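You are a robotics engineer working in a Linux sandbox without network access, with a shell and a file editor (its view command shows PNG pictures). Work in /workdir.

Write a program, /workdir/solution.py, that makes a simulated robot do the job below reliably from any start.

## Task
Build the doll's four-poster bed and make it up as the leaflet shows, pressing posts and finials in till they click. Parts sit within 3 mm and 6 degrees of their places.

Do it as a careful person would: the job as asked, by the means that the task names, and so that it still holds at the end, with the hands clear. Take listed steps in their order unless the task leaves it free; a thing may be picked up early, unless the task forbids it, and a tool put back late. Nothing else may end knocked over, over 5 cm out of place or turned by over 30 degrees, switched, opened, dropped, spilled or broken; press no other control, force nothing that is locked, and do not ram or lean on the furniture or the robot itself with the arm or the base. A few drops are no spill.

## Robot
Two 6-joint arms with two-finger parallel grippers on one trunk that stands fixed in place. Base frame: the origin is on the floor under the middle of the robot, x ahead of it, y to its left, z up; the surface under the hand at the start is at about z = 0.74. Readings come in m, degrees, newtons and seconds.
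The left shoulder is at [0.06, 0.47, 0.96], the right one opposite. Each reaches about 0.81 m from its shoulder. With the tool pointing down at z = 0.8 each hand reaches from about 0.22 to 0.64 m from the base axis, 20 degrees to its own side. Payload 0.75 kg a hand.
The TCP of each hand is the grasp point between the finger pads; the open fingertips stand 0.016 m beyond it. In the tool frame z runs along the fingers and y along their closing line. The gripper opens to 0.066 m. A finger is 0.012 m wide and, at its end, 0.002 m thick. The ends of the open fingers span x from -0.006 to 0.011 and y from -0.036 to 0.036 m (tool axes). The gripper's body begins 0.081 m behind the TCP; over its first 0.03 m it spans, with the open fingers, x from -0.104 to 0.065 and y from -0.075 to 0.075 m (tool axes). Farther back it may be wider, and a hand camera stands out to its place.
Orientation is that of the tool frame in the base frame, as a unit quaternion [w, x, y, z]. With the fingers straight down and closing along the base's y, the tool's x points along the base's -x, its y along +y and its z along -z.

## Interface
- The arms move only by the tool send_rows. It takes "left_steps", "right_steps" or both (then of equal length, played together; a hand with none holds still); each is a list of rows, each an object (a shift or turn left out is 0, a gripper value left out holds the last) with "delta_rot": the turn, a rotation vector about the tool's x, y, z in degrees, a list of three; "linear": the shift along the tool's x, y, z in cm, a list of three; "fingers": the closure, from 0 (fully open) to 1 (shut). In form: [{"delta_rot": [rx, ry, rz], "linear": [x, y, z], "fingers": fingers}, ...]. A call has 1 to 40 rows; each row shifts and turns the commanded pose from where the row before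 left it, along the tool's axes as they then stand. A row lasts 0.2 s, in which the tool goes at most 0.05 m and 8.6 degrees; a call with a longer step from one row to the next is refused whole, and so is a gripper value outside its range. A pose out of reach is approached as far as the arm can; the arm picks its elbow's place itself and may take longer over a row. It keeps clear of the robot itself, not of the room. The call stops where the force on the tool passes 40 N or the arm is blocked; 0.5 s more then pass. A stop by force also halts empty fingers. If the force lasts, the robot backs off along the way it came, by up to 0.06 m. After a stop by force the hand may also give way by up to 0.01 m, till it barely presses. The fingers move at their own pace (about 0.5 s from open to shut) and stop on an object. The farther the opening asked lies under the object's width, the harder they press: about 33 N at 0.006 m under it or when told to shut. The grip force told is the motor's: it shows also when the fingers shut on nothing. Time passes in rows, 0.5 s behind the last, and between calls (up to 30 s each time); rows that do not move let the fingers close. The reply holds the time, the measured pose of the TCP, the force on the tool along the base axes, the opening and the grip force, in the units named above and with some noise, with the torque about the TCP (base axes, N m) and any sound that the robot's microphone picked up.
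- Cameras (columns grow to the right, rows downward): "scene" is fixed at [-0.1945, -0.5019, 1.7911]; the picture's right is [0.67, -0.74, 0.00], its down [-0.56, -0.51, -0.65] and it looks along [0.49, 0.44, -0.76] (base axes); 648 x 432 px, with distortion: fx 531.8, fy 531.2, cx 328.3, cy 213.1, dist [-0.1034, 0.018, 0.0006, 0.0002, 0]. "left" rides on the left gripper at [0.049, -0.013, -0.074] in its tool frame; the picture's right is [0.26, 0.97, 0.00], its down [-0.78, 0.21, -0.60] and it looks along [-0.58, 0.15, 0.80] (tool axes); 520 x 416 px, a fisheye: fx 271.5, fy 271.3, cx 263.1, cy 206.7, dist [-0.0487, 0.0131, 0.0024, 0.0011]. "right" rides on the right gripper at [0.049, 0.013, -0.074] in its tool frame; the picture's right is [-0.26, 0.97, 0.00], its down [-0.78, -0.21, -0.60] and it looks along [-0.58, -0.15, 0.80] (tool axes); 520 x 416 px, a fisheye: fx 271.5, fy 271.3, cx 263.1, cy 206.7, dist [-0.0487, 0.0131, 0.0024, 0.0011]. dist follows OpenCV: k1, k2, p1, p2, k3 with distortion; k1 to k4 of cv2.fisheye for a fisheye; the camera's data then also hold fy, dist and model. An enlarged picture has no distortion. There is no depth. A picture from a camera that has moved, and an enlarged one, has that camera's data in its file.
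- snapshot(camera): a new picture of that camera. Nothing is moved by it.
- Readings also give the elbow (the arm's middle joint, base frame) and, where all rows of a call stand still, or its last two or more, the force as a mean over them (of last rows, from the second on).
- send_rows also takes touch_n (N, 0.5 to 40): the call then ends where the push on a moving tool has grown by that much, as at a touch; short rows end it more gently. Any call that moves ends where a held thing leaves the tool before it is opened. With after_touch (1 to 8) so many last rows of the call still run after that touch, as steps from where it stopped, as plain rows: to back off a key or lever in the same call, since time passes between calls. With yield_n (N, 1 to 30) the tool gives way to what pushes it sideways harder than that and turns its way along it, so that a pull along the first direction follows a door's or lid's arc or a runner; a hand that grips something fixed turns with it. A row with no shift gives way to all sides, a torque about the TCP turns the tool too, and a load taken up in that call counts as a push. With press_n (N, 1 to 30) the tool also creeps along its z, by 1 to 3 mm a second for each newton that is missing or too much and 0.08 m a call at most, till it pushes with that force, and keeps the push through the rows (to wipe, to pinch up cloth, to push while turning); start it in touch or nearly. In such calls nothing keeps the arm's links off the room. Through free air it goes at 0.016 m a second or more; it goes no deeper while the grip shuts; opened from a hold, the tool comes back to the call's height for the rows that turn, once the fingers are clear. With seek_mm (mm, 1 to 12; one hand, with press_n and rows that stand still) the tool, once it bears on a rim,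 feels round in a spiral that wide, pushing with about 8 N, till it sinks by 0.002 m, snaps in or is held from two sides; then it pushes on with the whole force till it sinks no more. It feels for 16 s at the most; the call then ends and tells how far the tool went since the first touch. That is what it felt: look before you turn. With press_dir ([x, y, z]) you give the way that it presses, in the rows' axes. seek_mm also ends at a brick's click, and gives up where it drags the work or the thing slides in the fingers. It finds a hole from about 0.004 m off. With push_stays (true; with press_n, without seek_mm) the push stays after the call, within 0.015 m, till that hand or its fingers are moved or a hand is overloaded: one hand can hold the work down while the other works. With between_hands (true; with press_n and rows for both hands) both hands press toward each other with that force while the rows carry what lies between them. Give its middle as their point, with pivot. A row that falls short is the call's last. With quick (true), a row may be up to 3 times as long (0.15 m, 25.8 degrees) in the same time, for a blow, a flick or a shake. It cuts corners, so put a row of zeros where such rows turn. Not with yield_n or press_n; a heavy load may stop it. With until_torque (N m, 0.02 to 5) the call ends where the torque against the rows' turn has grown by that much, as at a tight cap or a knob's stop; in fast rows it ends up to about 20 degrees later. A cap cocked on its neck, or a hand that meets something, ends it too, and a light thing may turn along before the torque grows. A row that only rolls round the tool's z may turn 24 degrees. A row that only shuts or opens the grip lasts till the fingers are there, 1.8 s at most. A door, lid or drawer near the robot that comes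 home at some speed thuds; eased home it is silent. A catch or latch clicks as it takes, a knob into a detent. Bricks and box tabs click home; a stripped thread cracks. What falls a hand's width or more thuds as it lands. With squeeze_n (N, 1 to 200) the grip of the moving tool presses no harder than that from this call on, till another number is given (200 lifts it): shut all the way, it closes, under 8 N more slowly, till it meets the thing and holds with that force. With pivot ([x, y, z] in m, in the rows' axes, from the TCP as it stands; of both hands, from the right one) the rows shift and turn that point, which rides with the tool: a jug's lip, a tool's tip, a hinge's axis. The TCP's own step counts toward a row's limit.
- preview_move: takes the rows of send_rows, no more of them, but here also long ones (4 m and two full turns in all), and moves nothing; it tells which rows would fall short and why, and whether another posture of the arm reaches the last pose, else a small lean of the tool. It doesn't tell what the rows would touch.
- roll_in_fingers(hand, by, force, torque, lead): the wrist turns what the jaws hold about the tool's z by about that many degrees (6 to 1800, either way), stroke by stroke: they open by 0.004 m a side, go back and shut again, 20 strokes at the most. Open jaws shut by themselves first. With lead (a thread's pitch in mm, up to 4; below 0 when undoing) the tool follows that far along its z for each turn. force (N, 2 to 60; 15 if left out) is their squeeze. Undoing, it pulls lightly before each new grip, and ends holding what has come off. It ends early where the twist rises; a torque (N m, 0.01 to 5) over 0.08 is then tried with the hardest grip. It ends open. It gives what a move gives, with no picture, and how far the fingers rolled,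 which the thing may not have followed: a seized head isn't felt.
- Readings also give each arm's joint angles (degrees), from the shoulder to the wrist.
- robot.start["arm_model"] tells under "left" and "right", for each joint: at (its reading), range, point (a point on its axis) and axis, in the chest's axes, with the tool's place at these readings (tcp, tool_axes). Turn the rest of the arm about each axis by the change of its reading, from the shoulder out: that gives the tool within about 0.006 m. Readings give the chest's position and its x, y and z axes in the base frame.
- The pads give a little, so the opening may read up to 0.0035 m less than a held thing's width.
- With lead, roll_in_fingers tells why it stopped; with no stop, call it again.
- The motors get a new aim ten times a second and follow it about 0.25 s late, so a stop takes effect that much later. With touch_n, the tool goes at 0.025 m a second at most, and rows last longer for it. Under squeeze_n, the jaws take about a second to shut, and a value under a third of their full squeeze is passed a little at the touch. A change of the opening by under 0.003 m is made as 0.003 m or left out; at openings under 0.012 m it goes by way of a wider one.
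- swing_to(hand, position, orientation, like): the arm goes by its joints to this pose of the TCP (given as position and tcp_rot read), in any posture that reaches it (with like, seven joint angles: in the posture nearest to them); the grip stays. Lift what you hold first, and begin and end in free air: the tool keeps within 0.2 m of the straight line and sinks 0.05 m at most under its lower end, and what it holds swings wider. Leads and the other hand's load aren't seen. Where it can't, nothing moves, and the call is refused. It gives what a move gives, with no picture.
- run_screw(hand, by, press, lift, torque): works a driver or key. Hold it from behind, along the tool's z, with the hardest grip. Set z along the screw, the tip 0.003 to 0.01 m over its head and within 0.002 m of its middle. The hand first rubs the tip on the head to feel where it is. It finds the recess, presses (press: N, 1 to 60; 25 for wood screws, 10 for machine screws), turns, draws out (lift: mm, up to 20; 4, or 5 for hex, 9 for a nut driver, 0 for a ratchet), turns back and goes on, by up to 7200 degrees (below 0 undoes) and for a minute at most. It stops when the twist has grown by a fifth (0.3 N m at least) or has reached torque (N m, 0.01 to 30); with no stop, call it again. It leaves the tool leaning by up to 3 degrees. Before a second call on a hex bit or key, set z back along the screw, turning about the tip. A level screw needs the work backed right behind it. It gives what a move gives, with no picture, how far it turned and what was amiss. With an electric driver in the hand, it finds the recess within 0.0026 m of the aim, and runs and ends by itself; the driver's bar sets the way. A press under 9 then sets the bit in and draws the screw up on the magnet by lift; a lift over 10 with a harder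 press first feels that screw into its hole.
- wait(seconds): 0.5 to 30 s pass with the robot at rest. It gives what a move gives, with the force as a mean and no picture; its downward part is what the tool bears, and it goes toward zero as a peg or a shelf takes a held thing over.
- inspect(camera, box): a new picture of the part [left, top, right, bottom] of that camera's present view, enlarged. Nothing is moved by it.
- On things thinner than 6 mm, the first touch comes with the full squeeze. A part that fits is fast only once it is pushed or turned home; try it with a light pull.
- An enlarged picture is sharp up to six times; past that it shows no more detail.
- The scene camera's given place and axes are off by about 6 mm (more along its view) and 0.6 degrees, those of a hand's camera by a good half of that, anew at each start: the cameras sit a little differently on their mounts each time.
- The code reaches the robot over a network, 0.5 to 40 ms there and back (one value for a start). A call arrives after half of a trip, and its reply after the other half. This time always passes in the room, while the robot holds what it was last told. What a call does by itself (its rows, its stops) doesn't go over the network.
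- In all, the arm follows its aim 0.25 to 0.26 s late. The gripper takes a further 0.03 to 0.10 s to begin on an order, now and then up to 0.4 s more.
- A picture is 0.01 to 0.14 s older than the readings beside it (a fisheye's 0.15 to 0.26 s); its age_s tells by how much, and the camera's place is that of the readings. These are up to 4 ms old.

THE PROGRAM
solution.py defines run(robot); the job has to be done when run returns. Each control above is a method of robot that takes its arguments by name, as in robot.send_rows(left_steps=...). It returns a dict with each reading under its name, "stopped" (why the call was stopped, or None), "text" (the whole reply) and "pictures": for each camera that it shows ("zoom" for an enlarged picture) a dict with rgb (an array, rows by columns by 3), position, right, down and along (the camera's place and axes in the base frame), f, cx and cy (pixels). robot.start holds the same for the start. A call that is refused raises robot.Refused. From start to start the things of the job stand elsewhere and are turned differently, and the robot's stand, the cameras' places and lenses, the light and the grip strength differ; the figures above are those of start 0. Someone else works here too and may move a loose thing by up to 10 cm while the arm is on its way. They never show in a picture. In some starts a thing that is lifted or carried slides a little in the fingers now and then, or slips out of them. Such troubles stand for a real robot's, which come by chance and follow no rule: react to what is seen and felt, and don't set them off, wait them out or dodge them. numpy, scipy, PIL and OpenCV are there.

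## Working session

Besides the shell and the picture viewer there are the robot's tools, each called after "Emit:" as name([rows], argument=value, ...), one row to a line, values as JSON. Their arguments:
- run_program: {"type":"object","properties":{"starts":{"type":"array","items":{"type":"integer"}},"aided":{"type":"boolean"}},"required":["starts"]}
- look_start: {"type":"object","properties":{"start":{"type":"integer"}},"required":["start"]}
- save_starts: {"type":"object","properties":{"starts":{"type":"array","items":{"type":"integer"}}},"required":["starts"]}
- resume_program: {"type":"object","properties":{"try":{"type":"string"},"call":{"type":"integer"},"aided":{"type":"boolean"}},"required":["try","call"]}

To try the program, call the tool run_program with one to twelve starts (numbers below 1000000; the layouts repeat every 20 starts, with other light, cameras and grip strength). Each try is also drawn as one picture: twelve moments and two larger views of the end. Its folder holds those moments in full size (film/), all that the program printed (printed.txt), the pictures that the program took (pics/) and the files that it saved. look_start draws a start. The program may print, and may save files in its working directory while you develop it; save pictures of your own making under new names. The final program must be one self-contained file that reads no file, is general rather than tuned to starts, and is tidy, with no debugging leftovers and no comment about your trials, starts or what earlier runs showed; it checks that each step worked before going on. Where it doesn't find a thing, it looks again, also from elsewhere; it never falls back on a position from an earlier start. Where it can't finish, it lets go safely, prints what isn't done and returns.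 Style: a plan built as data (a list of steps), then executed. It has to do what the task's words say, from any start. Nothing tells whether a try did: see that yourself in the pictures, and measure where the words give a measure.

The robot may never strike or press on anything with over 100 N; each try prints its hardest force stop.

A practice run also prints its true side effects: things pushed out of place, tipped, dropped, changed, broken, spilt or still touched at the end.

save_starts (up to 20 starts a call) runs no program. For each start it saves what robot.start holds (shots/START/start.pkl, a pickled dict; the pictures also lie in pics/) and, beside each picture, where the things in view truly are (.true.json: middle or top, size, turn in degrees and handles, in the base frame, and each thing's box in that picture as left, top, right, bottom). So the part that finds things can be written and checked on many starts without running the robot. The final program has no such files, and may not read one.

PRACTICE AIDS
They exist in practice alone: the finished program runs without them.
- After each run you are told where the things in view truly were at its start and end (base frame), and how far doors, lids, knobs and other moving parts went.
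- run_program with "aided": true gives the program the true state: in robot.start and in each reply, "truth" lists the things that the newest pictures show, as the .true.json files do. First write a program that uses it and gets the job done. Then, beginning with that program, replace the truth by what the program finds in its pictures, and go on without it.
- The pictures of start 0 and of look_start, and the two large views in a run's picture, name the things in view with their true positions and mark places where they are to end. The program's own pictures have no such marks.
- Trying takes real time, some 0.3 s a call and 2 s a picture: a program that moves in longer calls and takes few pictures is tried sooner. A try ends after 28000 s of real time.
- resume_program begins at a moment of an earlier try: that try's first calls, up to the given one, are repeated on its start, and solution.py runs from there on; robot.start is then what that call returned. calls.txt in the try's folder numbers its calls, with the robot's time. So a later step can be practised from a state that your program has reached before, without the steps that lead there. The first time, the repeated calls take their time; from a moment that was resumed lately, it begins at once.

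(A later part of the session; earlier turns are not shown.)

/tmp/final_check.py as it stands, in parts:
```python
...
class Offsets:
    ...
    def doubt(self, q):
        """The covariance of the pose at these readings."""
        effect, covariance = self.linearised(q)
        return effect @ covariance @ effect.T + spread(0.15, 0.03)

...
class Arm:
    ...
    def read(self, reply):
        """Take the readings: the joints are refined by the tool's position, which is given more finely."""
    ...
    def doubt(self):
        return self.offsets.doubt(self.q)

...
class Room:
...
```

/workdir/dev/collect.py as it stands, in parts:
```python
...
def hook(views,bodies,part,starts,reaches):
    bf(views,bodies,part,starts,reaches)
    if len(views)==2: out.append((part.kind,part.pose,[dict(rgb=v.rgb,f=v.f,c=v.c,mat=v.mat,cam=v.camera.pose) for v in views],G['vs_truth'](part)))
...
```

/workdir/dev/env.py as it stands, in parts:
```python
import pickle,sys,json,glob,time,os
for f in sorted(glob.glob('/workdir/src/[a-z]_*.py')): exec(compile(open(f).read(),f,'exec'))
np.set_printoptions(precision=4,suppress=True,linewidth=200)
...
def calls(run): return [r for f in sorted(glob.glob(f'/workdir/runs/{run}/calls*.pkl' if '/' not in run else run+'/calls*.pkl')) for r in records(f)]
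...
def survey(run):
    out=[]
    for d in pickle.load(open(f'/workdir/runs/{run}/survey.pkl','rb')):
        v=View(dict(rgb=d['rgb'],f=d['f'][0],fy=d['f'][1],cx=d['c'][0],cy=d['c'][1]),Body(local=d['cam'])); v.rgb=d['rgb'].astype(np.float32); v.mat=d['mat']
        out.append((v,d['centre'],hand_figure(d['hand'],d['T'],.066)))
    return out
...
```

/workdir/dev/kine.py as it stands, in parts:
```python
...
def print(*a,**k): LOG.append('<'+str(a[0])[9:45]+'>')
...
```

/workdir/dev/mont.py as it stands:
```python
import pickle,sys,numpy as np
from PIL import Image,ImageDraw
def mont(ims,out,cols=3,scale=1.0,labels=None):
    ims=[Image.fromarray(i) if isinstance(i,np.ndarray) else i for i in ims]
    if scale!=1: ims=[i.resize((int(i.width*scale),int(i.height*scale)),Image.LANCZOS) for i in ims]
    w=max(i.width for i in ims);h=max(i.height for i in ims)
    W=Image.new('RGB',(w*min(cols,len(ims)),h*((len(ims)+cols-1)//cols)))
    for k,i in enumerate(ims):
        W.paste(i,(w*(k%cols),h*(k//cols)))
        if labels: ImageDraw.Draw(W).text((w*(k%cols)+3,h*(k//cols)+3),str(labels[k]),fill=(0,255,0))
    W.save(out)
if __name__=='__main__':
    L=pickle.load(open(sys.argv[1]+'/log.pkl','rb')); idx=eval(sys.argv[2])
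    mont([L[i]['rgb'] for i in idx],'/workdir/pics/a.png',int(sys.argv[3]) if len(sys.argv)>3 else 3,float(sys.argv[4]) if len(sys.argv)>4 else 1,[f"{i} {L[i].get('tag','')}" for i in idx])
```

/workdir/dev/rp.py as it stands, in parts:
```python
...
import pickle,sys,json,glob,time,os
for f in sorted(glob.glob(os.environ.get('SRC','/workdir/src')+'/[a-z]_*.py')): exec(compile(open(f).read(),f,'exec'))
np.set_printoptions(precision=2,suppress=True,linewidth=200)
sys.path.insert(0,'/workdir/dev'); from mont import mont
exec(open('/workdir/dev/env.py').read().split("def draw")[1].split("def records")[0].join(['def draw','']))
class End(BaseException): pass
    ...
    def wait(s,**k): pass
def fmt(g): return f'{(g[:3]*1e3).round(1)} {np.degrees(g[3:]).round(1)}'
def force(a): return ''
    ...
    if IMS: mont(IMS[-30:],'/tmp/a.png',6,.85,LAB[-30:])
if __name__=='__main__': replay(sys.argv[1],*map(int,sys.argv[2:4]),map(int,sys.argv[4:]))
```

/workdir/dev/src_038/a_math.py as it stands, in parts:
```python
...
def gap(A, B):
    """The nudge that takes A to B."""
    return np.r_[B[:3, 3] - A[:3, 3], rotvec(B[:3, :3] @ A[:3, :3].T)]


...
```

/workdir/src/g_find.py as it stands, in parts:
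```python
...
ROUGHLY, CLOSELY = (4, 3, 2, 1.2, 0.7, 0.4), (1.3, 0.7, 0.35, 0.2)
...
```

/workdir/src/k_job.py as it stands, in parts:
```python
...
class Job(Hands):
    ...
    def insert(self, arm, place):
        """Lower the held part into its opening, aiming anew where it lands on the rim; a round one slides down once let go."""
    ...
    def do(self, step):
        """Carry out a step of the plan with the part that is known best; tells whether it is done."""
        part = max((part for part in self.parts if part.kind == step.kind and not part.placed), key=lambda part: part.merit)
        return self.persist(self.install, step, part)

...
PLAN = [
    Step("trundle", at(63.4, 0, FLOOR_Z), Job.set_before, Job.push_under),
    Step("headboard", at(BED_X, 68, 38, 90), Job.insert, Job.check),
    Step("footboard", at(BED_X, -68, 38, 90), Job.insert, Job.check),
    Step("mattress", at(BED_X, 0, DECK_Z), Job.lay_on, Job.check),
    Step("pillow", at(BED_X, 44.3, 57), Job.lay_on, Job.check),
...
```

Emit:
run_program(starts=[153,149,108], aided=true)

```text
start 153: the program ran to its end; ended at 496 s after 326 calls; force stops 0; side effects: none; picture: runs/040_start153/film.png
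truly, at the start (base frame, m): linen trundle middle [0.461, -0.057, 0.758], turned -80.0 degrees; headboard middle [0.44, 0.105, 0.777], turned -90.0 degrees; footboard middle [0.44, -0.265, 0.766], turned -90.0 degrees; striped mattress middle [0.52, 0.125, 0.758], turned -90.0 degrees; patchwork quilt middle [0.642, 0.293, 0.753], turned -116.0 degrees; bed pillow middle [0.517, 0.247, 0.755], turned 80.0 degrees; canopy frame middle [0.54, -0.31, 0.757], turned -90.0 degrees; bed post middle [0.645, -0.245, 0.808], turned -90.0 degrees; bed post middle [0.645, -0.303, 0.808], turned -90.0 degrees; bed post middle [0.645, -0.361, 0.808], turned -90.0 degrees; bed post middle [0.645, -0.419, 0.808], turned -90.0 degrees; brass finial middle [0.578, 0.269, 0.755], turned 38.0 degrees; brass finial middle [0.587, 0.182, 0.755], turned -89.0 degrees; brass finial middle [0.46, -0.135, 0.755], turned -7.0 degrees; brass finial middle [0.476, -0.403, 0.755], turned 38.0 degrees; grey project board middle [0.55, -0.08, 0.751], turned -90.0 degrees
truly, at the end (base frame, m): linen trundle middle [0.614, -0.08, 0.776], turned -90.0 degrees; headboard middle [0.625, -0.012, 0.815], turned 180.0 degrees; footboard middle [0.625, -0.148, 0.804], turned 0.0 degrees; striped mattress middle [0.626, -0.081, 0.797], turned -90.0 degrees; patchwork quilt middle [0.642, 0.293, 0.753], turned -116.0 degrees; bed pillow middle [0.517, 0.247, 0.755], turned 80.0 degrees; canopy frame middle [0.54, -0.31, 0.757], turned -90.0 degrees; bed post middle [0.645, -0.245, 0.808], turned -90.0 degrees; bed post middle [0.645, -0.303, 0.808], turned -90.0 degrees; bed post middle [0.645, -0.361, 0.808], turned -90.0 degrees; bed post middle [0.645, -0.419, 0.808], turned -90.0 degrees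; brass finial middle [0.579, 0.268, 0.755], turned -52.0 degrees; brass finial middle [0.586, 0.182, 0.755], turned -179.0 degrees; brass finial middle [0.459, -0.139, 0.755], turned -97.0 degrees; brass finial middle [0.478, -0.406, 0.755], turned -52.0 degrees
Trouble: the headboard has slid in the fingers.
Trouble: the headboard has slid in the fingers.
ALL DONE

start 149: the program ran to its end; ended at 379 s after 254 calls; force stops 0; side effects: none; picture: runs/040_start149/film.png
truly, at the start (base frame, m): linen trundle middle [0.338, 0.075, 0.758], turned -100.0 degrees; headboard middle [0.34, 0.205, 0.777], turned -90.0 degrees; footboard middle [0.34, -0.165, 0.766], turned -90.0 degrees; striped mattress middle [0.407, 0.234, 0.758], turned -109.0 degrees; patchwork quilt middle [0.493, 0.394, 0.753], turned 123.0 degrees; bed pillow middle [0.38, 0.375, 0.755], turned -106.0 degrees; canopy frame middle [0.435, -0.32, 0.757], turned 53.0 degrees; bed post middle [0.545, -0.145, 0.808], turned -90.0 degrees; bed post middle [0.545, -0.203, 0.808], turned -90.0 degrees; bed post middle [0.545, -0.261, 0.808], turned -90.0 degrees; bed post middle [0.545, -0.319, 0.808], turned -90.0 degrees; brass finial middle [0.574, 0.297, 0.755], turned 11.0 degrees; brass finial middle [0.558, 0.386, 0.755], turned 18.0 degrees; brass finial middle [0.581, -0.315, 0.755], turned -178.0 degrees; brass finial middle [0.314, -0.171, 0.755], turned 131.0 degrees; grey project board middle [0.45, 0.02, 0.751], turned -90.0 degrees
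truly, at the end (base frame, m): linen trundle middle [0.515, 0.018, 0.776], turned -90.0 degrees; headboard middle [0.526, 0.087, 0.815], turned -179.0 degrees; footboard middle [0.526, -0.049, 0.804], turned 1.0 degrees; striped mattress middle [0.527, 0.019, 0.797], turned 91.0 degrees; patchwork quilt middle [0.493, 0.394, 0.753], turned 123.0 degrees; bed pillow middle [0.38, 0.375, 0.755], turned -106.0 degrees; canopy frame middle [0.435, -0.32, 0.757], turned 53.0 degrees; bed post middle [0.545, -0.145, 0.808], turned -90.0 degrees; bed post middle [0.545, -0.203, 0.808], turned -90.0 degrees; bed post middle [0.545, -0.261, 0.808], turned -90.0 degrees; bed post middle [0.545, -0.319, 0.808], turned -90.0 degrees; brass finial middle [0.574, 0.296, 0.755], turned -79.0 degrees; brass finial middle [0.558, 0.385, 0.755], turned -71.0 degrees; brass finial middle [0.581, -0.311, 0.755], turned 93.0 degrees; brass finial middle [0.317, -0.169, 0.755], turned 42.0 degrees
Trouble: the trundle does not sit right.
ALL DONE

start 108: the program ran to its end; ended at 353 s after 227 calls; force stops 0; side effects: none; picture: runs/040_start108/film.png
truly, at the start (base frame, m): linen trundle middle [0.397, 0.02, 0.758], turned -90.0 degrees; headboard middle [0.39, 0.205, 0.777], turned -90.0 degrees; footboard middle [0.39, -0.165, 0.766], turned -90.0 degrees; striped mattress middle [0.472, 0.296, 0.758], turned 69.0 degrees; patchwork quilt middle [0.628, 0.2, 0.753], turned -90.0 degrees; bed pillow middle [0.347, 0.113, 0.755], turned -99.0 degrees; canopy frame middle [0.498, -0.242, 0.757], turned -63.0 degrees; bed post middle [0.595, -0.145, 0.808], turned -90.0 degrees; bed post middle [0.595, -0.203, 0.808], turned -90.0 degrees; bed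 post middle [0.595, -0.261, 0.808], turned -90.0 degrees; bed post middle [0.595, -0.319, 0.808], turned -90.0 degrees; brass finial middle [0.546, 0.316, 0.755], turned 104.0 degrees; brass finial middle [0.414, 0.101, 0.755], turned -117.0 degrees; brass finial middle [0.36, -0.22, 0.755], turned -53.0 degrees; brass finial middle [0.328, -0.112, 0.746], turned -118.0 degrees; grey project board middle [0.5, 0.02, 0.751], turned -90.0 degrees
truly, at the end (base frame, m): linen trundle middle [0.564, 0.02, 0.776], turned -90.0 degrees; headboard middle [0.575, 0.086, 0.815], turned -180.0 degrees; footboard middle [0.574, -0.048, 0.804], turned 180.0 degrees; striped mattress middle [0.574, 0.02, 0.797], turned 90.0 degrees; patchwork quilt middle [0.628, 0.2, 0.753], turned -90.0 degrees; bed pillow middle [0.347, 0.113, 0.755], turned -99.0 degrees; canopy frame middle [0.498, -0.242, 0.757], turned -63.0 degrees; bed post middle [0.595, -0.145, 0.808], turned -90.0 degrees; bed post middle [0.595, -0.203, 0.808], turned -90.0 degrees; bed post middle [0.595, -0.261, 0.808], turned -90.0 degrees; bed post middle [0.595, -0.319, 0.808], turned -90.0 degrees; brass finial middle [0.548, 0.316, 0.755], turned 17.0 degrees; brass finial middle [0.415, 0.101, 0.755], turned -30.0 degrees; brass finial middle [0.363, -0.217, 0.755], turned 35.0 degrees; brass finial middle [0.328, -0.112, 0.746], turned -118.0 degrees
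ALL DONE
```

```bash
cd /workdir; grep -h "mattress" runs/040*/log.txt | grep -v survey | cut -c1-175; echo; grep -h "trundle" runs/040_start149/log.txt | grep -v survey | cut -c1-200; echo;  grep -h "headboard\|plan\|TROUB" runs/040_start153/log.txt | grep -v survey | cut -c1-160 | head -40
```

```text
[193 290] examined 0.72 mattress@[-28.2 276.7   9.1] yaw159.2 tilt0.0 (true [-28 276   9] 159 0)
[197 301] seen 0.89 mattress@[-27.9 276.4   9.1] yaw-20.7 tilt0.1 (true [-28 276   9] 159 0)
[200 304] seen 0.97 mattress@[-27.9 276.4   9.1] yaw-20.7 tilt0.1 (true [-28 276   9] 159 0)
[205 309] in hand 0.90 mattress@[-29.3 276.4  34.3] yaw-20.3 tilt0.3 (true [-29 276  34] 160 0) bed@[53.9  0.1 25. ] yaw0.1 tilt0.0 (true [54  0 25] 0 0)
[212 328] in hand 0.86 mattress@[73.  -3.3 81.6] yaw-0.2 tilt11.5 (true [73 -3 81] 180 12) bed@[53.9  0.1 25. ] yaw0.0 tilt0.0 (true [54  0 25] 0 0)
[217 332] align 0.76 [-0.3  0.4  0.2] [0.29 0.27 0.21] changed [-0.1  0.1 -0.2] [0.1  0.09 0.  ] mattress@[72.2  0.4 67.5] yaw0.2 tilt11.7 (true [72  1 67] 180 12) bed@[53.9  
[225 340] check 0.85 [-0.4 -0.  -0. ] [ 0.09 -0.06  0.  ] mattress@[74.4 -0.6 48.1] yaw0.1 tilt0.1 (true [74  0 48] 180 0) bed@[53.8 -0.5 25. ] yaw0.1 tilt0.0 (true [54  0 25]
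DUMP 04_mattress call 225
[217 309] examined 0.67 mattress@[-42.3 214.7   9.1] yaw161.0 tilt0.0 (true [-43 214   9] -19 0)
[221 320] seen 0.87 mattress@[-42.7 214.6   8.6] yaw160.9 tilt0.4 (true [-43 214   9] -19 0)
[224 323] seen 0.93 mattress@[-42.7 214.6   8.5] yaw160.9 tilt0.4 (true [-43 214   9] -19 0)
[230 329] in hand 0.90 mattress@[-43.8 214.7  31.6] yaw160.7 tilt0.8 (true [-43 214  31] -19 0) bed@[55.5 -0.2 25. ] yaw0.2 tilt0.0 (true [55 -1 25] 0 0)
[238 354] in hand 0.83 mattress@[76.6 -0.9 77.1] yaw-0.1 tilt4.1 (true [77 -1 77] 180 4) bed@[54.9 -0.2 25. ] yaw0.2 tilt0.0 (true [55 -1 25] 0 0)
[246 361] align 0.77 [-0.1  0.3 -1.1] [-0.02 -0.08  0.09] changed [ 0.1 -0.1 -0.1] [-0.05 -0.14 -0.03] mattress@[75.2  0.3 61.1] yaw0.3 tilt4.1 (true [75  0 61] 180 4) bed@[54
[252 368] check 0.85 [0.7 0.1 0.2] [ 0.29 -0.32  0.35] mattress@[76.7 -0.1 48.3] yaw0.5 tilt0.4 (true [77 -1 48] 181 0) bed@[55.1 -0.2 25. ] yaw0.2 tilt0.0 (true [55 -1 25] 0 
DUMP 04_mattress call 252
[257 381] examined 0.66 mattress@[-28.8 204.8   9.1] yaw-0.0 tilt0.0 (true [-30 205   9] 0 0)
[261 394] seen 0.88 mattress@[-29.6 204.8   9.5] yaw0.1 tilt0.0 (true [-30 205   9] 0 0)
[264 397] seen 0.96 mattress@[-29.5 204.8   9.5] yaw0.1 tilt0.0 (true [-30 205   9] 0 0)
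[271 404] in hand 0.87 mattress@[-31.6 205.4  32.7] yaw0.1 tilt0.3 (true [-32 205  33] 0 0) bed@[54.3 -0.1 25. ] yaw-0.1 tilt0.0 (true [54  0 25] 0 0)
[274 408] in hand 0.87 mattress@[-79.6  39.8  26.5] yaw0.1 tilt0.2 (true [-79  40  27] 0 0) bed@[54.3 -0.1 25. ] yaw-0.1 tilt0.0
[283 424] examined 0.50 mattress@[-80.6  40.9  11.2] yaw-0.1 tilt4.5 (true [-80  40   9] 0 0)
[288 446] seen 0.64 mattress@[-79.9  40.9  10.2] yaw0.0 tilt4.6 (true [-80  40   9] 0 0)
[291 448] seen 0.96 mattress@[-79.9  40.9  10.2] yaw0.0 tilt4.6 (true [-80  40   9] 0 0)
[298 455] in hand 0.81 mattress@[-79.4  41.3  34.3] yaw0.4 tilt0.7 (true [-79  41  34] 0 0) bed@[54.4 -0.  25. ] yaw-0.1 tilt0.0
[304 466] in hand 0.71 mattress@[68.8 -1.1 87.4] yaw-0.1 tilt23.9 (true [69 -1 87] 0 25) bed@[54.2  0.1 25. ] yaw-0.1 tilt0.0 (true [54  0 25] 0 0)
[312 472] align 0.79 [ 0.2 -0.7 -0. ] [ 0.36 -0.37 -0.01] changed [ 0.2 -0.3 -0.3] [ 0.6  -0.42 -0.07] mattress@[69.1 -0.7 74.1] yaw-0.3 tilt24.4 (true [69 -1 74] 0 25) bed@[5
[324 484] check 0.84 [ 1.6 -0.8 -0.9] [-0.03  3.5  -0.19] mattress@[77.3 -0.9 47.2] yaw-0.4 tilt3.5 (true [76 -1 48] 0 0) bed@[54.2  0.  25. ] yaw-0.2 tilt0.0 (true [54  0 25]
DUMP 04_mattress call 324

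[42 75] examined 0.64 trundle@[-112.4   55.5    8.8] yaw-10.0 tilt0.0 (true [-112   55    9] -10 0)
[46 84] seen 0.85 trundle@[-112.8   55.4    8.4] yaw-10.0 tilt0.2 (true [-112   55    9] -10 0)
[49 86] seen 0.80 trundle@[-112.8   55.6    8.7] yaw-9.9 tilt0.1 (true [-112   55    9] -10 0)
[55 92] in hand 0.73 trundle@[-114.2   56.2   29.4] yaw-9.3 tilt1.3 (true [-113   56   30] -9 1) bed@[54.   0.3 25. ] yaw0.1 tilt0.0
[58 96] in hand 0.77 trundle@[-9.8  2.2 36.5] yaw0.4 tilt1.9 (true [-9  2 36] 0 2) bed@[53.9  0.2 25. ] yaw0.1 tilt0.0
[66 112] there 0.57 trundle@[-2.  -0.4 25.6] yaw-2.3 tilt2.7 (true [ 5 -1 27] -1 0) bed@[53.8  0.4 25. ] yaw0.1 tilt0.0
[70 119] there 0.67 trundle@[37.7 -0.5 26.3] yaw0.9 tilt0.0 (true [45 -1 27] 1 0) bed@[53.9  0.2 25. ] yaw0.5 tilt0.0
[70 119] pushed 25.0mm [-0.2  1.7 -1.9] [0.54 0.34 0.21] [-0.5 -0.9 -0. ] [-0.   -0.02  0.82] trundle@[37.7 -0.5 26.3] yaw0.9 tilt0.0 (true [45 -1 27] 1 0) bed@[53.9  0.2 25. ] yaw0.5 tilt0.0
[73 122] there 0.69 trundle@[58.5 -0.8 26.3] yaw0.4 tilt0.0 (true [65 -1 27] 1 0) bed@[53.5 -0.1 25. ] yaw0.3 tilt0.0 (true [55 -1 25] 0 0)
[73 122] pushed 5.0mm [-0.3 -0.3  0.4] [0.24 0.34 0.04] [ 0.2 -1.1 -0. ] [-0.   -0.01 -0.11] trundle@[58.5 -0.8 26.3] yaw0.4 tilt0.0 (true [65 -1 27] 1 0) bed@[53.5 -0.1 25. ] yaw0.3 tilt0.0 (true [55
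[76 125] there 0.38 trundle@[64.6 -0.3 26.4] yaw0.1 tilt0.0 (true [65 -1 27] 0 0) bed@[53.5 -0.3 25. ] yaw0.3 tilt0.0 (true [55 -1 25] 0 0)
[76 125] pushed 0.0mm [-4.  -2.8 -0.8] [-0.13  0.16 -0.43] [ 1.7 -0.2  0. ] [-0.   -0.   -0.15] trundle@[64.6 -0.3 26.4] yaw0.1 tilt0.0 (true [65 -1 27] 0 0) bed@[53.5 -0.3 25. ] yaw0.3 tilt0.0 (true 
[80 128] check 0.21 [-2.4 -1.  -0. ] [-0.01 -0.02  0.78] trundle@[61.6 -1.4 26.3] yaw1.2 tilt0.0 (true [65 -1 27] 0 0) bed@[54.6 -0.4 25. ] yaw0.4 tilt0.0
[80 128] TROUBLE the trundle does not sit right
[86 139] examined 0.70 trundle@[64.1 -0.3 26.1] yaw0.5 tilt1.1 (true [65 -1 27] 0 0)
[90 145] there 0.61 trundle@[63.9 -1.6 26.4] yaw-0.1 tilt0.1 (true [65 -1 27] 0 0) bed@[54.4  0.5 25. ] yaw0.1 tilt0.0 (true [55 -1 25] 0 0)
[95 149] check 0.62 [ 0.1 -1.8  0.1] [ 0.07  0.09 -0.22] trundle@[64.5 -1.9 26.4] yaw0.0 tilt0.1 (true [65 -1 27] 0 0) bed@[55.  -0.2 25. ] yaw0.2 tilt0.0
DUMP 01_trundle call 95

[42 75] plan right 0.51 True 20 20
[87 146] examined 0.83 headboard@[-109.9  185.2   28.6] yaw0.1 tilt0.1 (true [-110  185   28] 0 0)
[87 146] plan left 0.34 False 15 15
[91 158] seen 0.77 headboard@[-109.7  185.2   28.8] yaw0.1 tilt0.1 (true [-110  185   28] 0 0)
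[94 161] seen 0.75 headboard@[-109.7  185.2   28.8] yaw0.1 tilt0.1 (true [-110  185   28] 0 0)
[101 167] in hand 0.82 headboard@[-109.   184.9   53.3] yaw0.4 tilt0.7 (true [-109  185   51] 0 1) bed@[54.4  0.3 25. ] yaw-0.0 tilt0.0
[105 179] in hand 0.78 headboard@[-122.4   80.4   46.9] yaw-0.1 tilt0.2 (true [-122   80   45] 0 0) bed@[54.4  0.3 25. ] yaw-0.0 tilt0.0
[114 196] examined 0.85 headboard@[-121.1   80.8   29.3] yaw-0.1 tilt0.1 (true [-121   80   28] 0 0)
[114 196] plan right 6.16 True 55 55
[118 206] seen 0.78 headboard@[-121.6   80.7   29.3] yaw-0.3 tilt0.1 (true [-121   80   28] 0 0)
[121 209] seen 0.69 headboard@[-121.5   80.6   29.2] yaw-0.3 tilt0.2 (true [-121   80   28] 0 0)
[127 214] in hand 0.80 headboard@[-120.5   79.6   51.3] yaw-0.3 tilt2.2 (true [-120   80   50] 0 1) bed@[54.6  0.1 25. ] yaw0.0 tilt0.0
[135 242] in hand 0.57 headboard@[74.4 67.3 84.8] yaw-91.5 tilt2.9 (true [80 68 83] 269 2) bed@[54.3  0.  25. ] yaw-0.0 tilt0.0 (true [54  0 25] 0 0)
[135 242] TROUBLE the headboard has slid in the fingers
[143 255] in hand 0.84 headboard@[80.1 67.2 88.4] yaw-89.7 tilt1.3 (true [80 67 87] -90 1) bed@[54.2  0.4 25. ] yaw-0.2 tilt0.0 (true [54  0 25] 0 0)
[143 255] TROUBLE the headboard has slid in the fingers
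[149 261] in hand 0.91 headboard@[74.4 69.2 85.8] yaw-90.0 tilt0.3 (true [74 69 85] -90 0) bed@[54.2  0.5 25. ] yaw-0.1 tilt0.0 (true [54  0 25] 0 0)
[159 270] align 0.88 [ 0.  -0.6  0.3] [-0.03 -0.25 -0.25] changed [-0.1 -0.  -0.1] [ 0.03 -0.1  -0.01] headboard@[75.2 68.  79.5] yaw-90.3 tilt0.3 (true [75 68 
[166 276] entered? 0.85 [-0.2  0.1 -6.1] [ 0.28 -0.07  0.15] headboard@[75.1 68.4 71.1] yaw-89.9 tilt0.3 (true [75 68 71] -90 0) bed@[54.3  0.5 25. ] yaw-0.0 ti
[173 283] check 0.81 [-0.6 -0.   0.3] [ 0.02 -0.07  0.04] headboard@[74.7 68.8 66.3] yaw-90.0 tilt0.1 (true [75 68 66] 270 0) bed@[54.3  0.8 25. ] yaw-0.0 tilt0
DUMP 02_headboard call 173
[179 296] plan right 0.50 True 30 30
[257 381] plan left 1.38 False 30 30
[283 424] plan right 3.62 True 30 38
```

```bash
cd /workdir; ls runs/040_start149 | head -40 | tr '\n' ' '; python3 - <<'E'
import cv2,glob,sys
sys.path.insert(0,'dev'); from mont import mont
F=[f for f in sorted(glob.glob('runs/040_start149/fit_*.jpg')) if 58<=int(f[-8:-4])<=95]
I=[cv2.imread(f)[...,::-1] for f in F]; I=[cv2.resize(i,None,fx=480/i.shape[0],fy=480/i.shape[0]) for i in I]
I=[i[:,:640] for i in I]
mont(I,'/tmp/a.png',3,1,[f[-8:-4] for f in F]); print([i.shape for i in I])
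E
```

```text
calls.pkl calls.txt calls_0082.pkl calls_0173.pkl film film.png fit_0042.jpg fit_0046.jpg fit_0049.jpg fit_0055.jpg fit_0058.jpg fit_0066.jpg fit_0070.jpg fit_0073.jpg fit_0076.jpg fit_0080.jpg fit_0086.jpg fit_0090.jpg fit_0095.jpg fit_0101.jpg fit_0105.jpg fit_0108.jpg fit_0113.jpg fit_0119.jpg fit_0129.jpg fit_0138.jpg fit_0147.jpg fit_0156.jpg fit_0161.jpg fit_0168.jpg fit_0174.jpg fit_0178.jpg fit_0181.jpg fit_0186.jpg fit_0193.jpg fit_0199.jpg fit_0203.jpg fit_0210.jpg fit_0217.jpg fit_0221.jpg [(480, 480, 3), (480, 480, 3), (480, 480, 3), (480, 480, 3), (480, 480, 3), (480, 640, 3), (480, 640, 3), (480, 480, 3), (480, 640, 3)]
```

View /tmp/a.png

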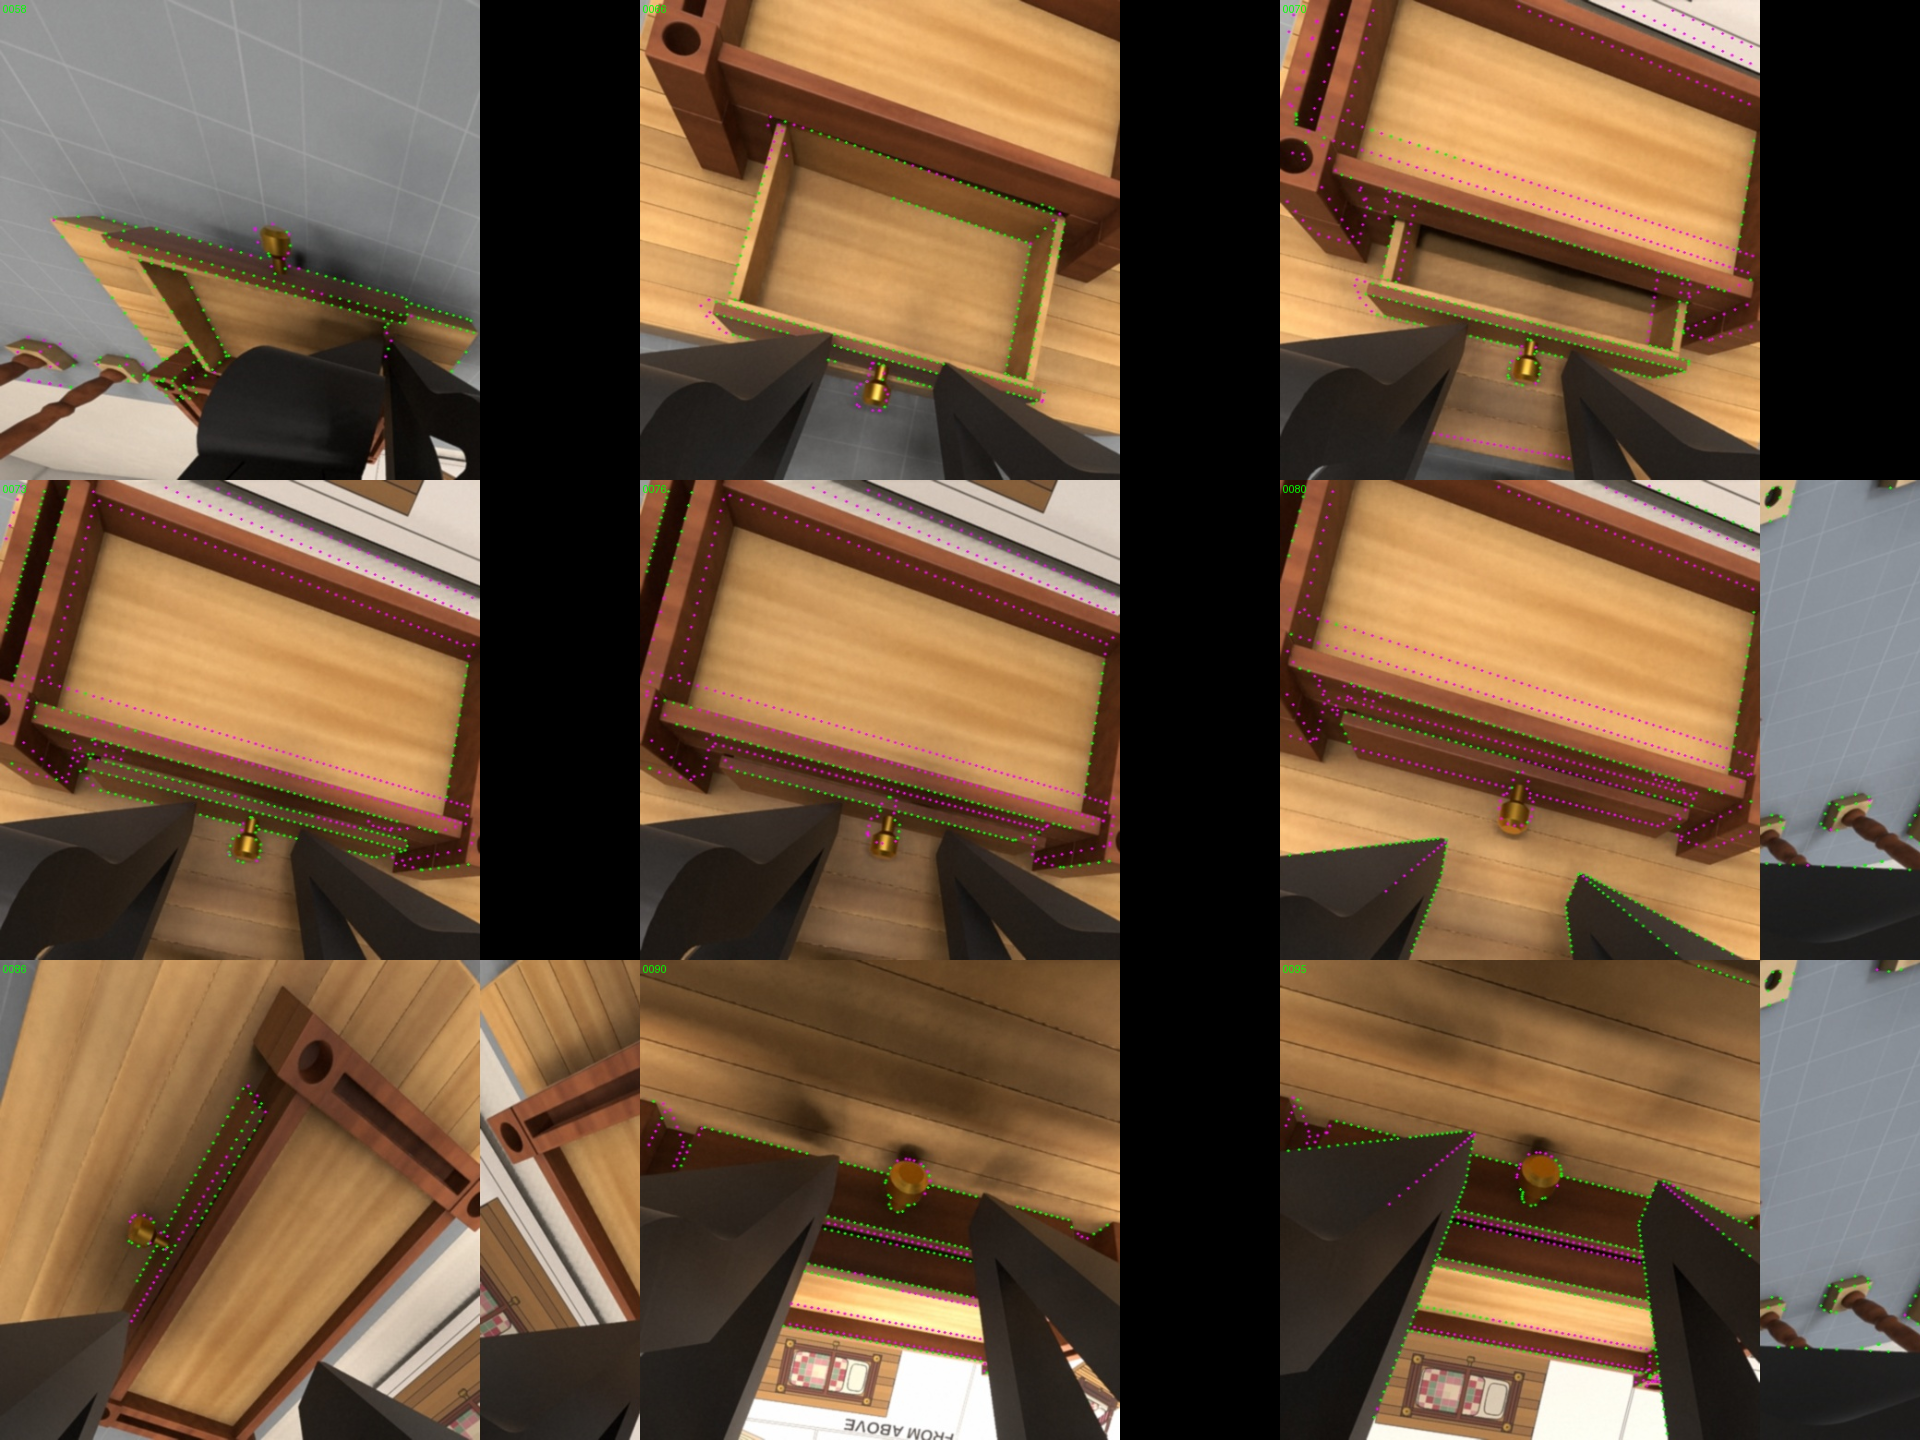

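```bash
cd /workdir; cat dev/rec.py; cat dev/x4.py | head -30; head -30 dev/errs.py
```

```text
# dev only: records every call and reply
import pickle,time
np.set_printoptions(precision=2,suppress=True,linewidth=200)
LOGF=open('log.txt','w') if __import__('os').getcwd()!='/workdir' else None
class Recorder:
    def __init__(s,robot):
        s.robot=robot; s.start=robot.start; s.Refused=robot.Refused; s.f=open('calls.pkl','wb'); s.n=0; s.truth=robot.start.get('truth'); s.time=0; s.last=robot.start
        pickle.dump(('start',{},robot.start),s.f)
    def __getattr__(s,name):
        def call(**k):
            try: r=getattr(s.robot,name)(**k)
            except s.Refused as e: pickle.dump((name,k,str(e)),s.f); s.f.flush(); print('REFUSED',name,e); raise
            s.n+=1; pickle.dump((name,k,r),s.f); s.f.flush()
            if s.f.tell()>25e6: s.f.close(); s.f=open(f'calls_{s.n:04d}.pkl','wb')
            if r.get('truth'): s.truth=r['truth']
            if 'time' in r: s.time=r['time']; s.last=r
            extra=[l for l in r['text'].split('\n') if not l.startswith(('time','left_','right_','chest','left joints','right joints'))]
            if extra and name not in('snapshot','inspect'): print(f'  [{s.n} {s.time}]',' | '.join(extra)[:200],file=LOGF)
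            return r
        return call
def fmt(g): return f'{(g[:3]*1e3).round(1)} {np.degrees(g[3:]).round(2)}'
KINDNAME={'bed frame':'bed','linen trundle':'trundle','striped mattress':'mattress','patchwork quilt':'quilt','bed pillow':'pillow','canopy frame':'canopy','brass finial':'finial','bed post':'post','headboard':'headboard','footboard':'footboard'}
DEV={}
def vs_truth(part):
    tr=DEV['robot'].truth or []
    b=[t for t in tr if 'grey' in t['name']]
    if b: DEV['O']=np.array([*b[0]['centre'][:2],.749])
    L=[t for t in tr if KINDNAME.get(t['name'])==part.kind]; R=part.pose[:3,:3]
    s=f"{part.kind}@{(part.centre*1e3).round(1)} yaw{np.degrees(np.arctan2(R[1,0],R[0,0])):.1f} tilt{angle(R[:,2],Z):.1f}"
    if L and 'O' in DEV:
        t=min(L,key=lambda t:norm(np.array(t['centre'])-DEV['O']-part.centre))
        s+=f" (true {((np.array(t['centre'])-DEV['O'])*1e3).round().astype(int)} {t['yaw']+90:.0f} {t['tilt']})"
    return s
def note(*a):
    print(f"[{DEV['robot'].n+DEV.get('n0',0)} {DEV['robot'].time:.0f}]",*(vs_truth(x) if isinstance(x,Part) else (f'{x*1e3:.1f}mm' if abs(x)<.07 else f'{x:.2f}') if isinstance(x,float) else x for x in a),flush=True,file=LOGF)
def dump(R,tag,**extra):
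    n=DEV['robot'].n+DEV.get('n0',0)
    D=dict(n=n,extra=extra,tag=tag,key=[DEV['robot'].last[h+'_position'] for h in HANDS],t=DEV['robot'].time,O=DEV.get('O'),arms=[dict(o=dict(a.offsets.__dict__),l=dict(a.lead.__dict__),cam=a.camera.local,tone=a.mat_tone,aim=a.aim,held=R.parts.index(a.held) if a.held else None,hold=(a.hold,a.hold_opening,a.clicked)) for a in R.arms],
      bed=(R.bed.local,R.bed.doubt),parts=[{k:v for k,v in p.__dict__.items() if k not in('parent','solids','corners','middle')} for p in R.parts],start=DEV['start'])
    pickle.dump(D,open(f'state_{tag}.pkl','wb')); print('DUMP',tag,'call',n,flush=True,file=LOGF)
def begin(robot,cls,state=None):
    robot=DEV['robot']=Recorder(robot); DEV['start']=robot.start
    import glob
    if robot.start['time']==0: DEV['R']=cls(robot); return DEV['R']
    key=[robot.start[h+'_position'] for h in HANDS]
    if not state:
        L=[(norm(np.ravel(pickle.load(open(f,'rb')).get('key',9))-np.ravel(key))+abs(pickle.load(open(f,'rb')).get('t',-9)-robot.start['time']),f) for f in sorted(glob.glob('/workdir/runs/*/state_*.pkl'))[-200:]]
        state=min(L)[1]; print('resuming',state,round(min(L)[0],3))
    D=pickle.load(open(state,'rb')); now=robot.start; DEV['start']=robot.start=D['start']; DEV['n0']=D['n']; DEV['tag']=D.get('tag'); DEV['extra']=D.get('extra')
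    if D['O'] is not None: DEV['O']=D['O']
    R=cls(robot); R.parts=[Part(d['kind']) for d in D['parts']]
    for p,d in zip(R.parts,D['parts']): p.__dict__.update(d); p.parent=R.bed if p.placed else None
    if 'bed' in D: R.bed.local,R.bed.doubt=D['bed']
    DEV['R']=R
    for a,d in zip(R.arms,D['arms']):
        a.offsets.__dict__.update(d['o']); a.lead.__dict__.update(d['l']); a.camera.local=d['cam']; a.mat_tone=d['tone']; a.aim=d['aim']; a.hold,a.hold_opening,a.clicked=d.get('hold',(None,0,False))
        if d['held'] is not None: a.held=R.parts[d['held']]; a.held.parent=a.tool
    R.arms[0].call(robot.wait,seconds=.5)
    return R
def sketch(views,bodies,fitted):
    if 'robot' not in DEV or not DEV.get('draw',True): return
    ims=[]
    for v in views:
        im=v.rgb.astype(np.uint8).copy(); P,u,n,m,o=outline(v,bodies,fitted,7)
        if len(P):
            off,s=find_edges(v,u,n,m,4)
            for j,x in enumerate(u): cv2.circle(im,tuple((x*16).astype(int)),14,(0,255,0) if abs(off[j])<1.6 and s[j]>.12 else (255,0,255),-1,cv2.LINE_AA,4)
        ims.append(cv2.resize(im,(520,520)))
    cv2.imwrite(f"fit_{DEV['robot'].n+DEV.get('n0',0):04d}.jpg",np.hstack(ims)[...,::-1])
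_fit,_best_fit=fit,best_fit
def fit(views,bodies,fitted,unknowns,reaches):
    r=_fit(views,bodies,fitted,unknowns,reaches)
    if sum(not getattr(u,"placed",False) for u in unknowns)>2: sketch(views,bodies,fitted)
    return r
def best_fit(views,bodies,part,starts,reaches,*a):
    r=_best_fit(views,bodies,part,starts,reaches,*a)
    if reaches==ROUGHLY[1:]: sketch(views,[b for b in bodies if b is not part]+[part],[part])
    return r
_pin_down=pin_down
def pin_down(views,bodies,part):
    r=_pin_down(views,bodies,part)
    sketch(views,[b for b in bodies if b is not part]+[part],[part])
    if 'R' in DEV: snap('examine',views,part)
    return r
_vi=View.__init__
def _init(s,p,c): _vi(s,p,c); s.call=DEV['robot'].n if 'robot' in DEV else 0
View.__init__=_init
def snap(tag,views,part):
    R=DEV['R']
    with open('harvest.pkl','ab') as f: pickle.dump(dict(tag=tag,n=DEV['robot'].n,views=[dict(call=v.call,cam=v.camera.pose,mat=v.mat,hand=[a.hand for a in R.arms if a.camera is v.camera]) for v in views],part=R.parts.index(part) if part in R.parts else None,
        parts=[(p.kind,p.pose,p.placed,p.carried) for p in R.parts],bed=R.bed.pose,arms=[(a.hand,a.pose,a.opening) for a in R.arms],truth=DEV['robot'].truth,O=DEV.get('O')),f)
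_locate=Room.locate
def _loc(s,views,parts=(),reaches=CLOSELY):
    r=_locate(s,views,parts,reaches); snap(__import__('sys')._getframe(2).f_code.co_name,views,parts[0] if parts else None); return r
Room.locate=_loc
def force(a): return np.round(DEV['robot'].last[a.hand+'_ft_force'],1)
STOP=int('__STOP__') if '__STOP__'.isdigit() else 99
def run(robot):
    R=begin(robot,Job); T0=time.time()
    if not R.parts:
        R.survey(); dump(R,'survey')
        for p in R.parts[6:]: note('surveyed',float(p.merit),p)
    done=sum(p.placed for p in R.parts)
    for k,step in enumerate(PLAN):
        if done<=k<STOP:
            if not R.do(step):
                print('FAILED',k+1,step.kind); break
            dump(R,f'{k+1:02d}_{step.kind}'); note('real',round(time.time()-T0),'cpu',round(time.process_time()))
    else: print('ALL DONE')
    R.wind_up()
import sys,glob,re,numpy as np,collections
E=collections.defaultdict(list)
for b in sys.argv[1:]:
  for run in sorted(glob.glob(f'/workdir/runs/{b}_start*')):
    L=open(run+'/log.txt').read().split('\n'); first=True; last=None
    for l in L:
        if l.startswith('DUMP'): first=True
        m=re.search(r' align (\S+) .*? (\w+)@\[(.*?)\].*?\(true \[(.*?)\]',l)
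        if m: last=(m[2],np.array(m[3].split(),float)-np.array(m[4].split(),float),run[-12:],l.split()[0])
        if ' settled ' in l and first and last: E[last[0]].append(last[1:]); first=False; last=None
for k,v in E.items():
    e=np.array([x[0] for x in v]); h=np.hypot(e[:,0],e[:,1]); print(k,len(e),'mean',e.mean(0).round(2),'sd',e.std(0).round(2),'level >1:',(h>1).mean().round(2),'>1.5:',(h>1.5).mean().round(2),[(v[i][1][-3:],v[i][2],e[i].round(1).tolist()) for i in np.argsort(-h)[:4]])
```

```bash
cd /workdir; export OMP_NUM_THREADS=1 OPENBLAS_NUM_THREADS=1; cat > dev/xr.py <<'E'
# xr.py RUN [last call]: exact replay of a dev run's recorded replies through src; hook(locate) by exec of $HOOK
exec(open('/workdir/dev/env.py').read().replace("'/workdir/src/","os.environ.get('SRC','/workdir/src')+'/"))
np.set_printoptions(precision=1,suppress=True,linewidth=200)
class End(BaseException): pass
class Fake:
    class Refused(Exception): pass
    def __init__(s,run,last): s.L=calls(run); s.start=s.L[0][2]; s.n=0; s.last=last
    def __getattr__(s,name):
        def call(**k):
            s.n+=1
            if s.n>s.last or s.n>=len(s.L): raise End
            if s.L[s.n][0]!=name: print('diverged',s.n,name,s.L[s.n][0]); raise End
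            return s.L[s.n][2]
        return call
def fmt(g): return f'{(g[:3]*1e3).round(1)} {np.degrees(g[3:]).round(1)}'
def force(a): return ''
def note(*a): pass
_l=Room.locate
def locate(s,views,parts=(),reaches=CLOSELY):
    before=[(a.pose,np.sqrt(np.diag(a.doubt()))) for a in s.arms]; c=_l(s,views,parts,reaches)
    for (b,sd),a in zip(before,s.arms):
        if any(v.camera is a.camera for v in views): print(s.robot.n,sys._getframe(2).f_code.co_name[:10].ljust(10),a.hand[0],np.degrees(a.q).round().astype(int),'sd',sd[:3]*1e3,'moved',gap(b,a.pose)[:3]*1e3,'fixed',c[s.board],c[s.bed],*[c[p] for p in parts],flush=True)
    return c
Room.locate=locate
if os.environ.get('HOOK'): exec(open(os.environ['HOOK']).read())
if __name__=='__main__':
    R=Job(Fake(sys.argv[1],int(sys.argv[2]) if len(sys.argv)>2 else 1e9))
    try:
        R.survey()
        for step in PLAN: R.do(step)
    except End: pass
E
(timeout 500 python3 dev/xr.py 040_start149 > /tmp/o0 2>&1 & timeout 500 python3 dev/xr.py 040_start153 > /tmp/o1 2>&1; wait); head -42 /tmp/o0 | cut -c1-170; wc -l /tmp/o0 /tmp/o1
```

```text
13 scan       l [-35  41  47  -2  91 -26] sd [4.  4.  4.7] moved [-3.3 -1.5 -0.9] fixed (94, 141) (192, 382)
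15 scan       l [-60  33  61   8  96 -22] sd [2.9 3.7 2.7] moved [  0.7 -14.1  -0.2] fixed (112, 167) (349, 388)
17 scan       l [-41  -2 112  10  78 -19] sd [3.5 2.5 4.4] moved [-3.7 -1.8 -6.1] fixed (104, 219) (97, 113)
19 scan       l [-14  19  83  -1  78  -4] sd [2.6 2.4 2.4] moved [ 0.6 -0.1 -0.2] fixed (80, 114) (61, 81)
29 scan       r [31 45 39 13 92 30] sd [3.6 4.1 4.6] moved [ 2.3  2.3 -0.4] fixed (229, 256) (451, 489)
31 scan       r [ 59  39  52  -2 102  29] sd [2.9 3.8 2.7] moved [-1.9 -4.2 -0.5] fixed (208, 253) (349, 377)
33 scan       r [ 39   7 100  -3  84  25] sd [3.3 2.3 4. ] moved [ 1.4 -0.2  0.5] fixed (341, 379) (7, 10)
35 scan       r [16 25 73  7 83  0] sd [1.9 2.4 2.4] moved [ 0.5  1.2 -1.6] fixed (170, 215) (55, 56)
38 close_in   l [-52   8 124 -13  21  58] sd [2.6 3.4 2.8] moved [-4.7 -2.3  2.5] fixed (304, 317) (217, 244)
41 close_in   l [-40  45  62 -22  87 110] sd [2.2 2.  2.6] moved [-1.4 -1.4  4.9] fixed (112, 144) (63, 68)
46 take_up    l [-56  28 103  14  43 -60] sd [2.1 2.3 2.2] moved [-1.   0.1  1.3] fixed (161, 217) (13, 19) (357, 387)
49 take_up    l [-56  31 102  15  40 -60] sd [0.8 1.  1.1] moved [ 0.2 -0.6 -0.2] fixed (0, 0) (0, 0) (384, 453)
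55 look_in_ha l [-56  30 102  13  41 -58] sd [0.7 0.8 0.9] moved [-0.3  0.  -0.3] fixed (0, 0) (25, 27) (256, 304)
58 look_in_ha l [-50  46  69  11  58 -59] sd [1.9 1.8 2.4] moved [ 1.1  2.1 -1.1] fixed (11, 50) (98, 125) (215, 247)
66 make_sure  l [-65  48  76  54  49  78] sd [2.4 2.2 2.8] moved [ 0.9 -0.2 -1.9] fixed (0, 0) (59, 473) (139, 569)
70 make_sure  l [-61  52  70  52  49  83] sd [1.3 1.3 1.6] moved [-0.1  0.9 -0.9] fixed (0, 0) (122, 574) (285, 361)
73 make_sure  l [-60  54  66  50  49  86] sd [1.2 1.2 1.4] moved [0.8 0.7 0.3] fixed (0, 0) (196, 724) (249, 301)
76 make_sure  l [-60  54  66  51  49  86] sd [0.9 0.8 0.6] moved [-0.2 -0.1  0.3] fixed (0, 0) (172, 702) (83, 210)
80 check      l [-62  50  71  51  50  83] sd [1.2 1.2 1.4] moved [ 0.4  0.4 -0.5] fixed (106, 109) (411, 831) (83, 351)
80 check      r [  0 -26 115   0  80   0] sd [2.6 2.  3.5] moved [-0.1 -0.2  0.6] fixed (106, 109) (411, 831) (83, 351)
Trouble: the trundle does not sit right.
82 close_in   l [-49  40  62   9  60  17] sd [2.  1.8 2.7] moved [ 1.4  3.  -0.3] fixed (209, 217) (515, 555)
85 close_in   l [ -63   53   47   36   73 -132] sd [2.3 1.8 2.8] moved [4.5 1.9 1.3] fixed (158, 159) (542, 581)
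90 make_sure  l [-57  55  59  34  53 -79] sd [2.  1.9 2.6] moved [-0.3 -0.   0.5] fixed (0, 0) (178, 357) (130, 195)
95 check      l [-58  50  65  35  52 -81] sd [1.2 1.1 1.4] moved [0.6 0.2 0.4] fixed (107, 109) (503, 734) (157, 232)
95 check      r [  0 -26 115   0  80   0] sd [1.2 1.1 1.4] moved [ 0.2 -0.2  0.2] fixed (107, 109) (503, 734) (157, 232)
97 close_in   l [-70  19 110  38  64 -54] sd [1.5 1.9 1.8] moved [-0.6  1.   0.7] fixed (451, 481) (140, 159)
100 close_in   l [ -53   53   51   13  111 -136] sd [1.7 1.6 2. ] moved [-1.7  0.8 -0.2] fixed (284, 342) (1, 13)
105 take_up    l [-51  26  98  13  67  29] sd [1.6 1.7 1.7] moved [-2.  -0.6  1.3] fixed (148, 246) (0, 0) (161, 182)
108 take_up    l [-51  28 100  14  63  28] sd [0.8 0.9 0.9] moved [-0.2 -0.5  0.5] fixed (63, 173) (0, 0) (155, 192)
113 look_in_ha l [-51  27 100  14  65  29] sd [0.5 0.6 0.7] moved [-0.2  0.1 -0.1] fixed (54, 119) (0, 0) (184, 192)
116 close_in   r [  31   39   63   40   57 -103] sd [2.4 2.5 3.3] moved [ 0.1 -0.2  0.4] fixed (259, 271) (459, 485)
119 look_in_ha l [-44  48  54  14  67 126] sd [1.9 2.  2.6] moved [ 1.1  2.  -0. ] fixed (0, 0) (759, 924) (306, 359)
119 look_in_ha r [  31   40   63   40   57 -103] sd [0.7 0.7 0.6] moved [ 0.1  0.  -0.3] fixed (0, 0) (759, 924) (306, 359)
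129 align      l [-45  49  53  15  66 126] sd [0.7 0.8 0.9] moved [-0.1 -0.2 -0.1] fixed (0, 0) (965, 1055) (287, 467)
129 align      r [  31   40   62   40   57 -103] sd [0.5 0.6 0.5] moved [-0.   0.1  0.1] fixed (0, 0) (965, 1055) (287, 467)
138 align      l [-45  49  55  15  64 125] sd [0.8 0.8 1. ] moved [ 0.2 -0.  -0. ] fixed (0, 0) (847, 1061) (214, 350)
138 align      r [  32   40   62   40   57 -103] sd [0.4 0.5 0.4] moved [-0.3  0.2 -0. ] fixed (0, 0) (847, 1061) (214, 350)
147 align      l [-45  49  54  15  66 126] sd [0.6 0.6 0.7] moved [ 0.  -0.   0.2] fixed (0, 0) (909, 1070) (305, 449)
147 align      r [  32   40   62   40   57 -103] sd [0.4 0.4 0.3] moved [0.  0.2 0.2] fixed (0, 0) (909, 1070) (305, 449)
156 align      l [-45  49  53  15  66 126] sd [0.5 0.5 0.6] moved [-0.  -0.3  0.2] fixed (0, 0) (1045, 1137) (312, 460)
156 align      r [  32   40   62   40   57 -103] sd [0.3 0.4 0.3] moved [-0.   0.1  0.1] fixed (0, 0) (1045, 1137) (312, 460)
   73 /tmp/o0
   86 /tmp/o1
  159 total
```

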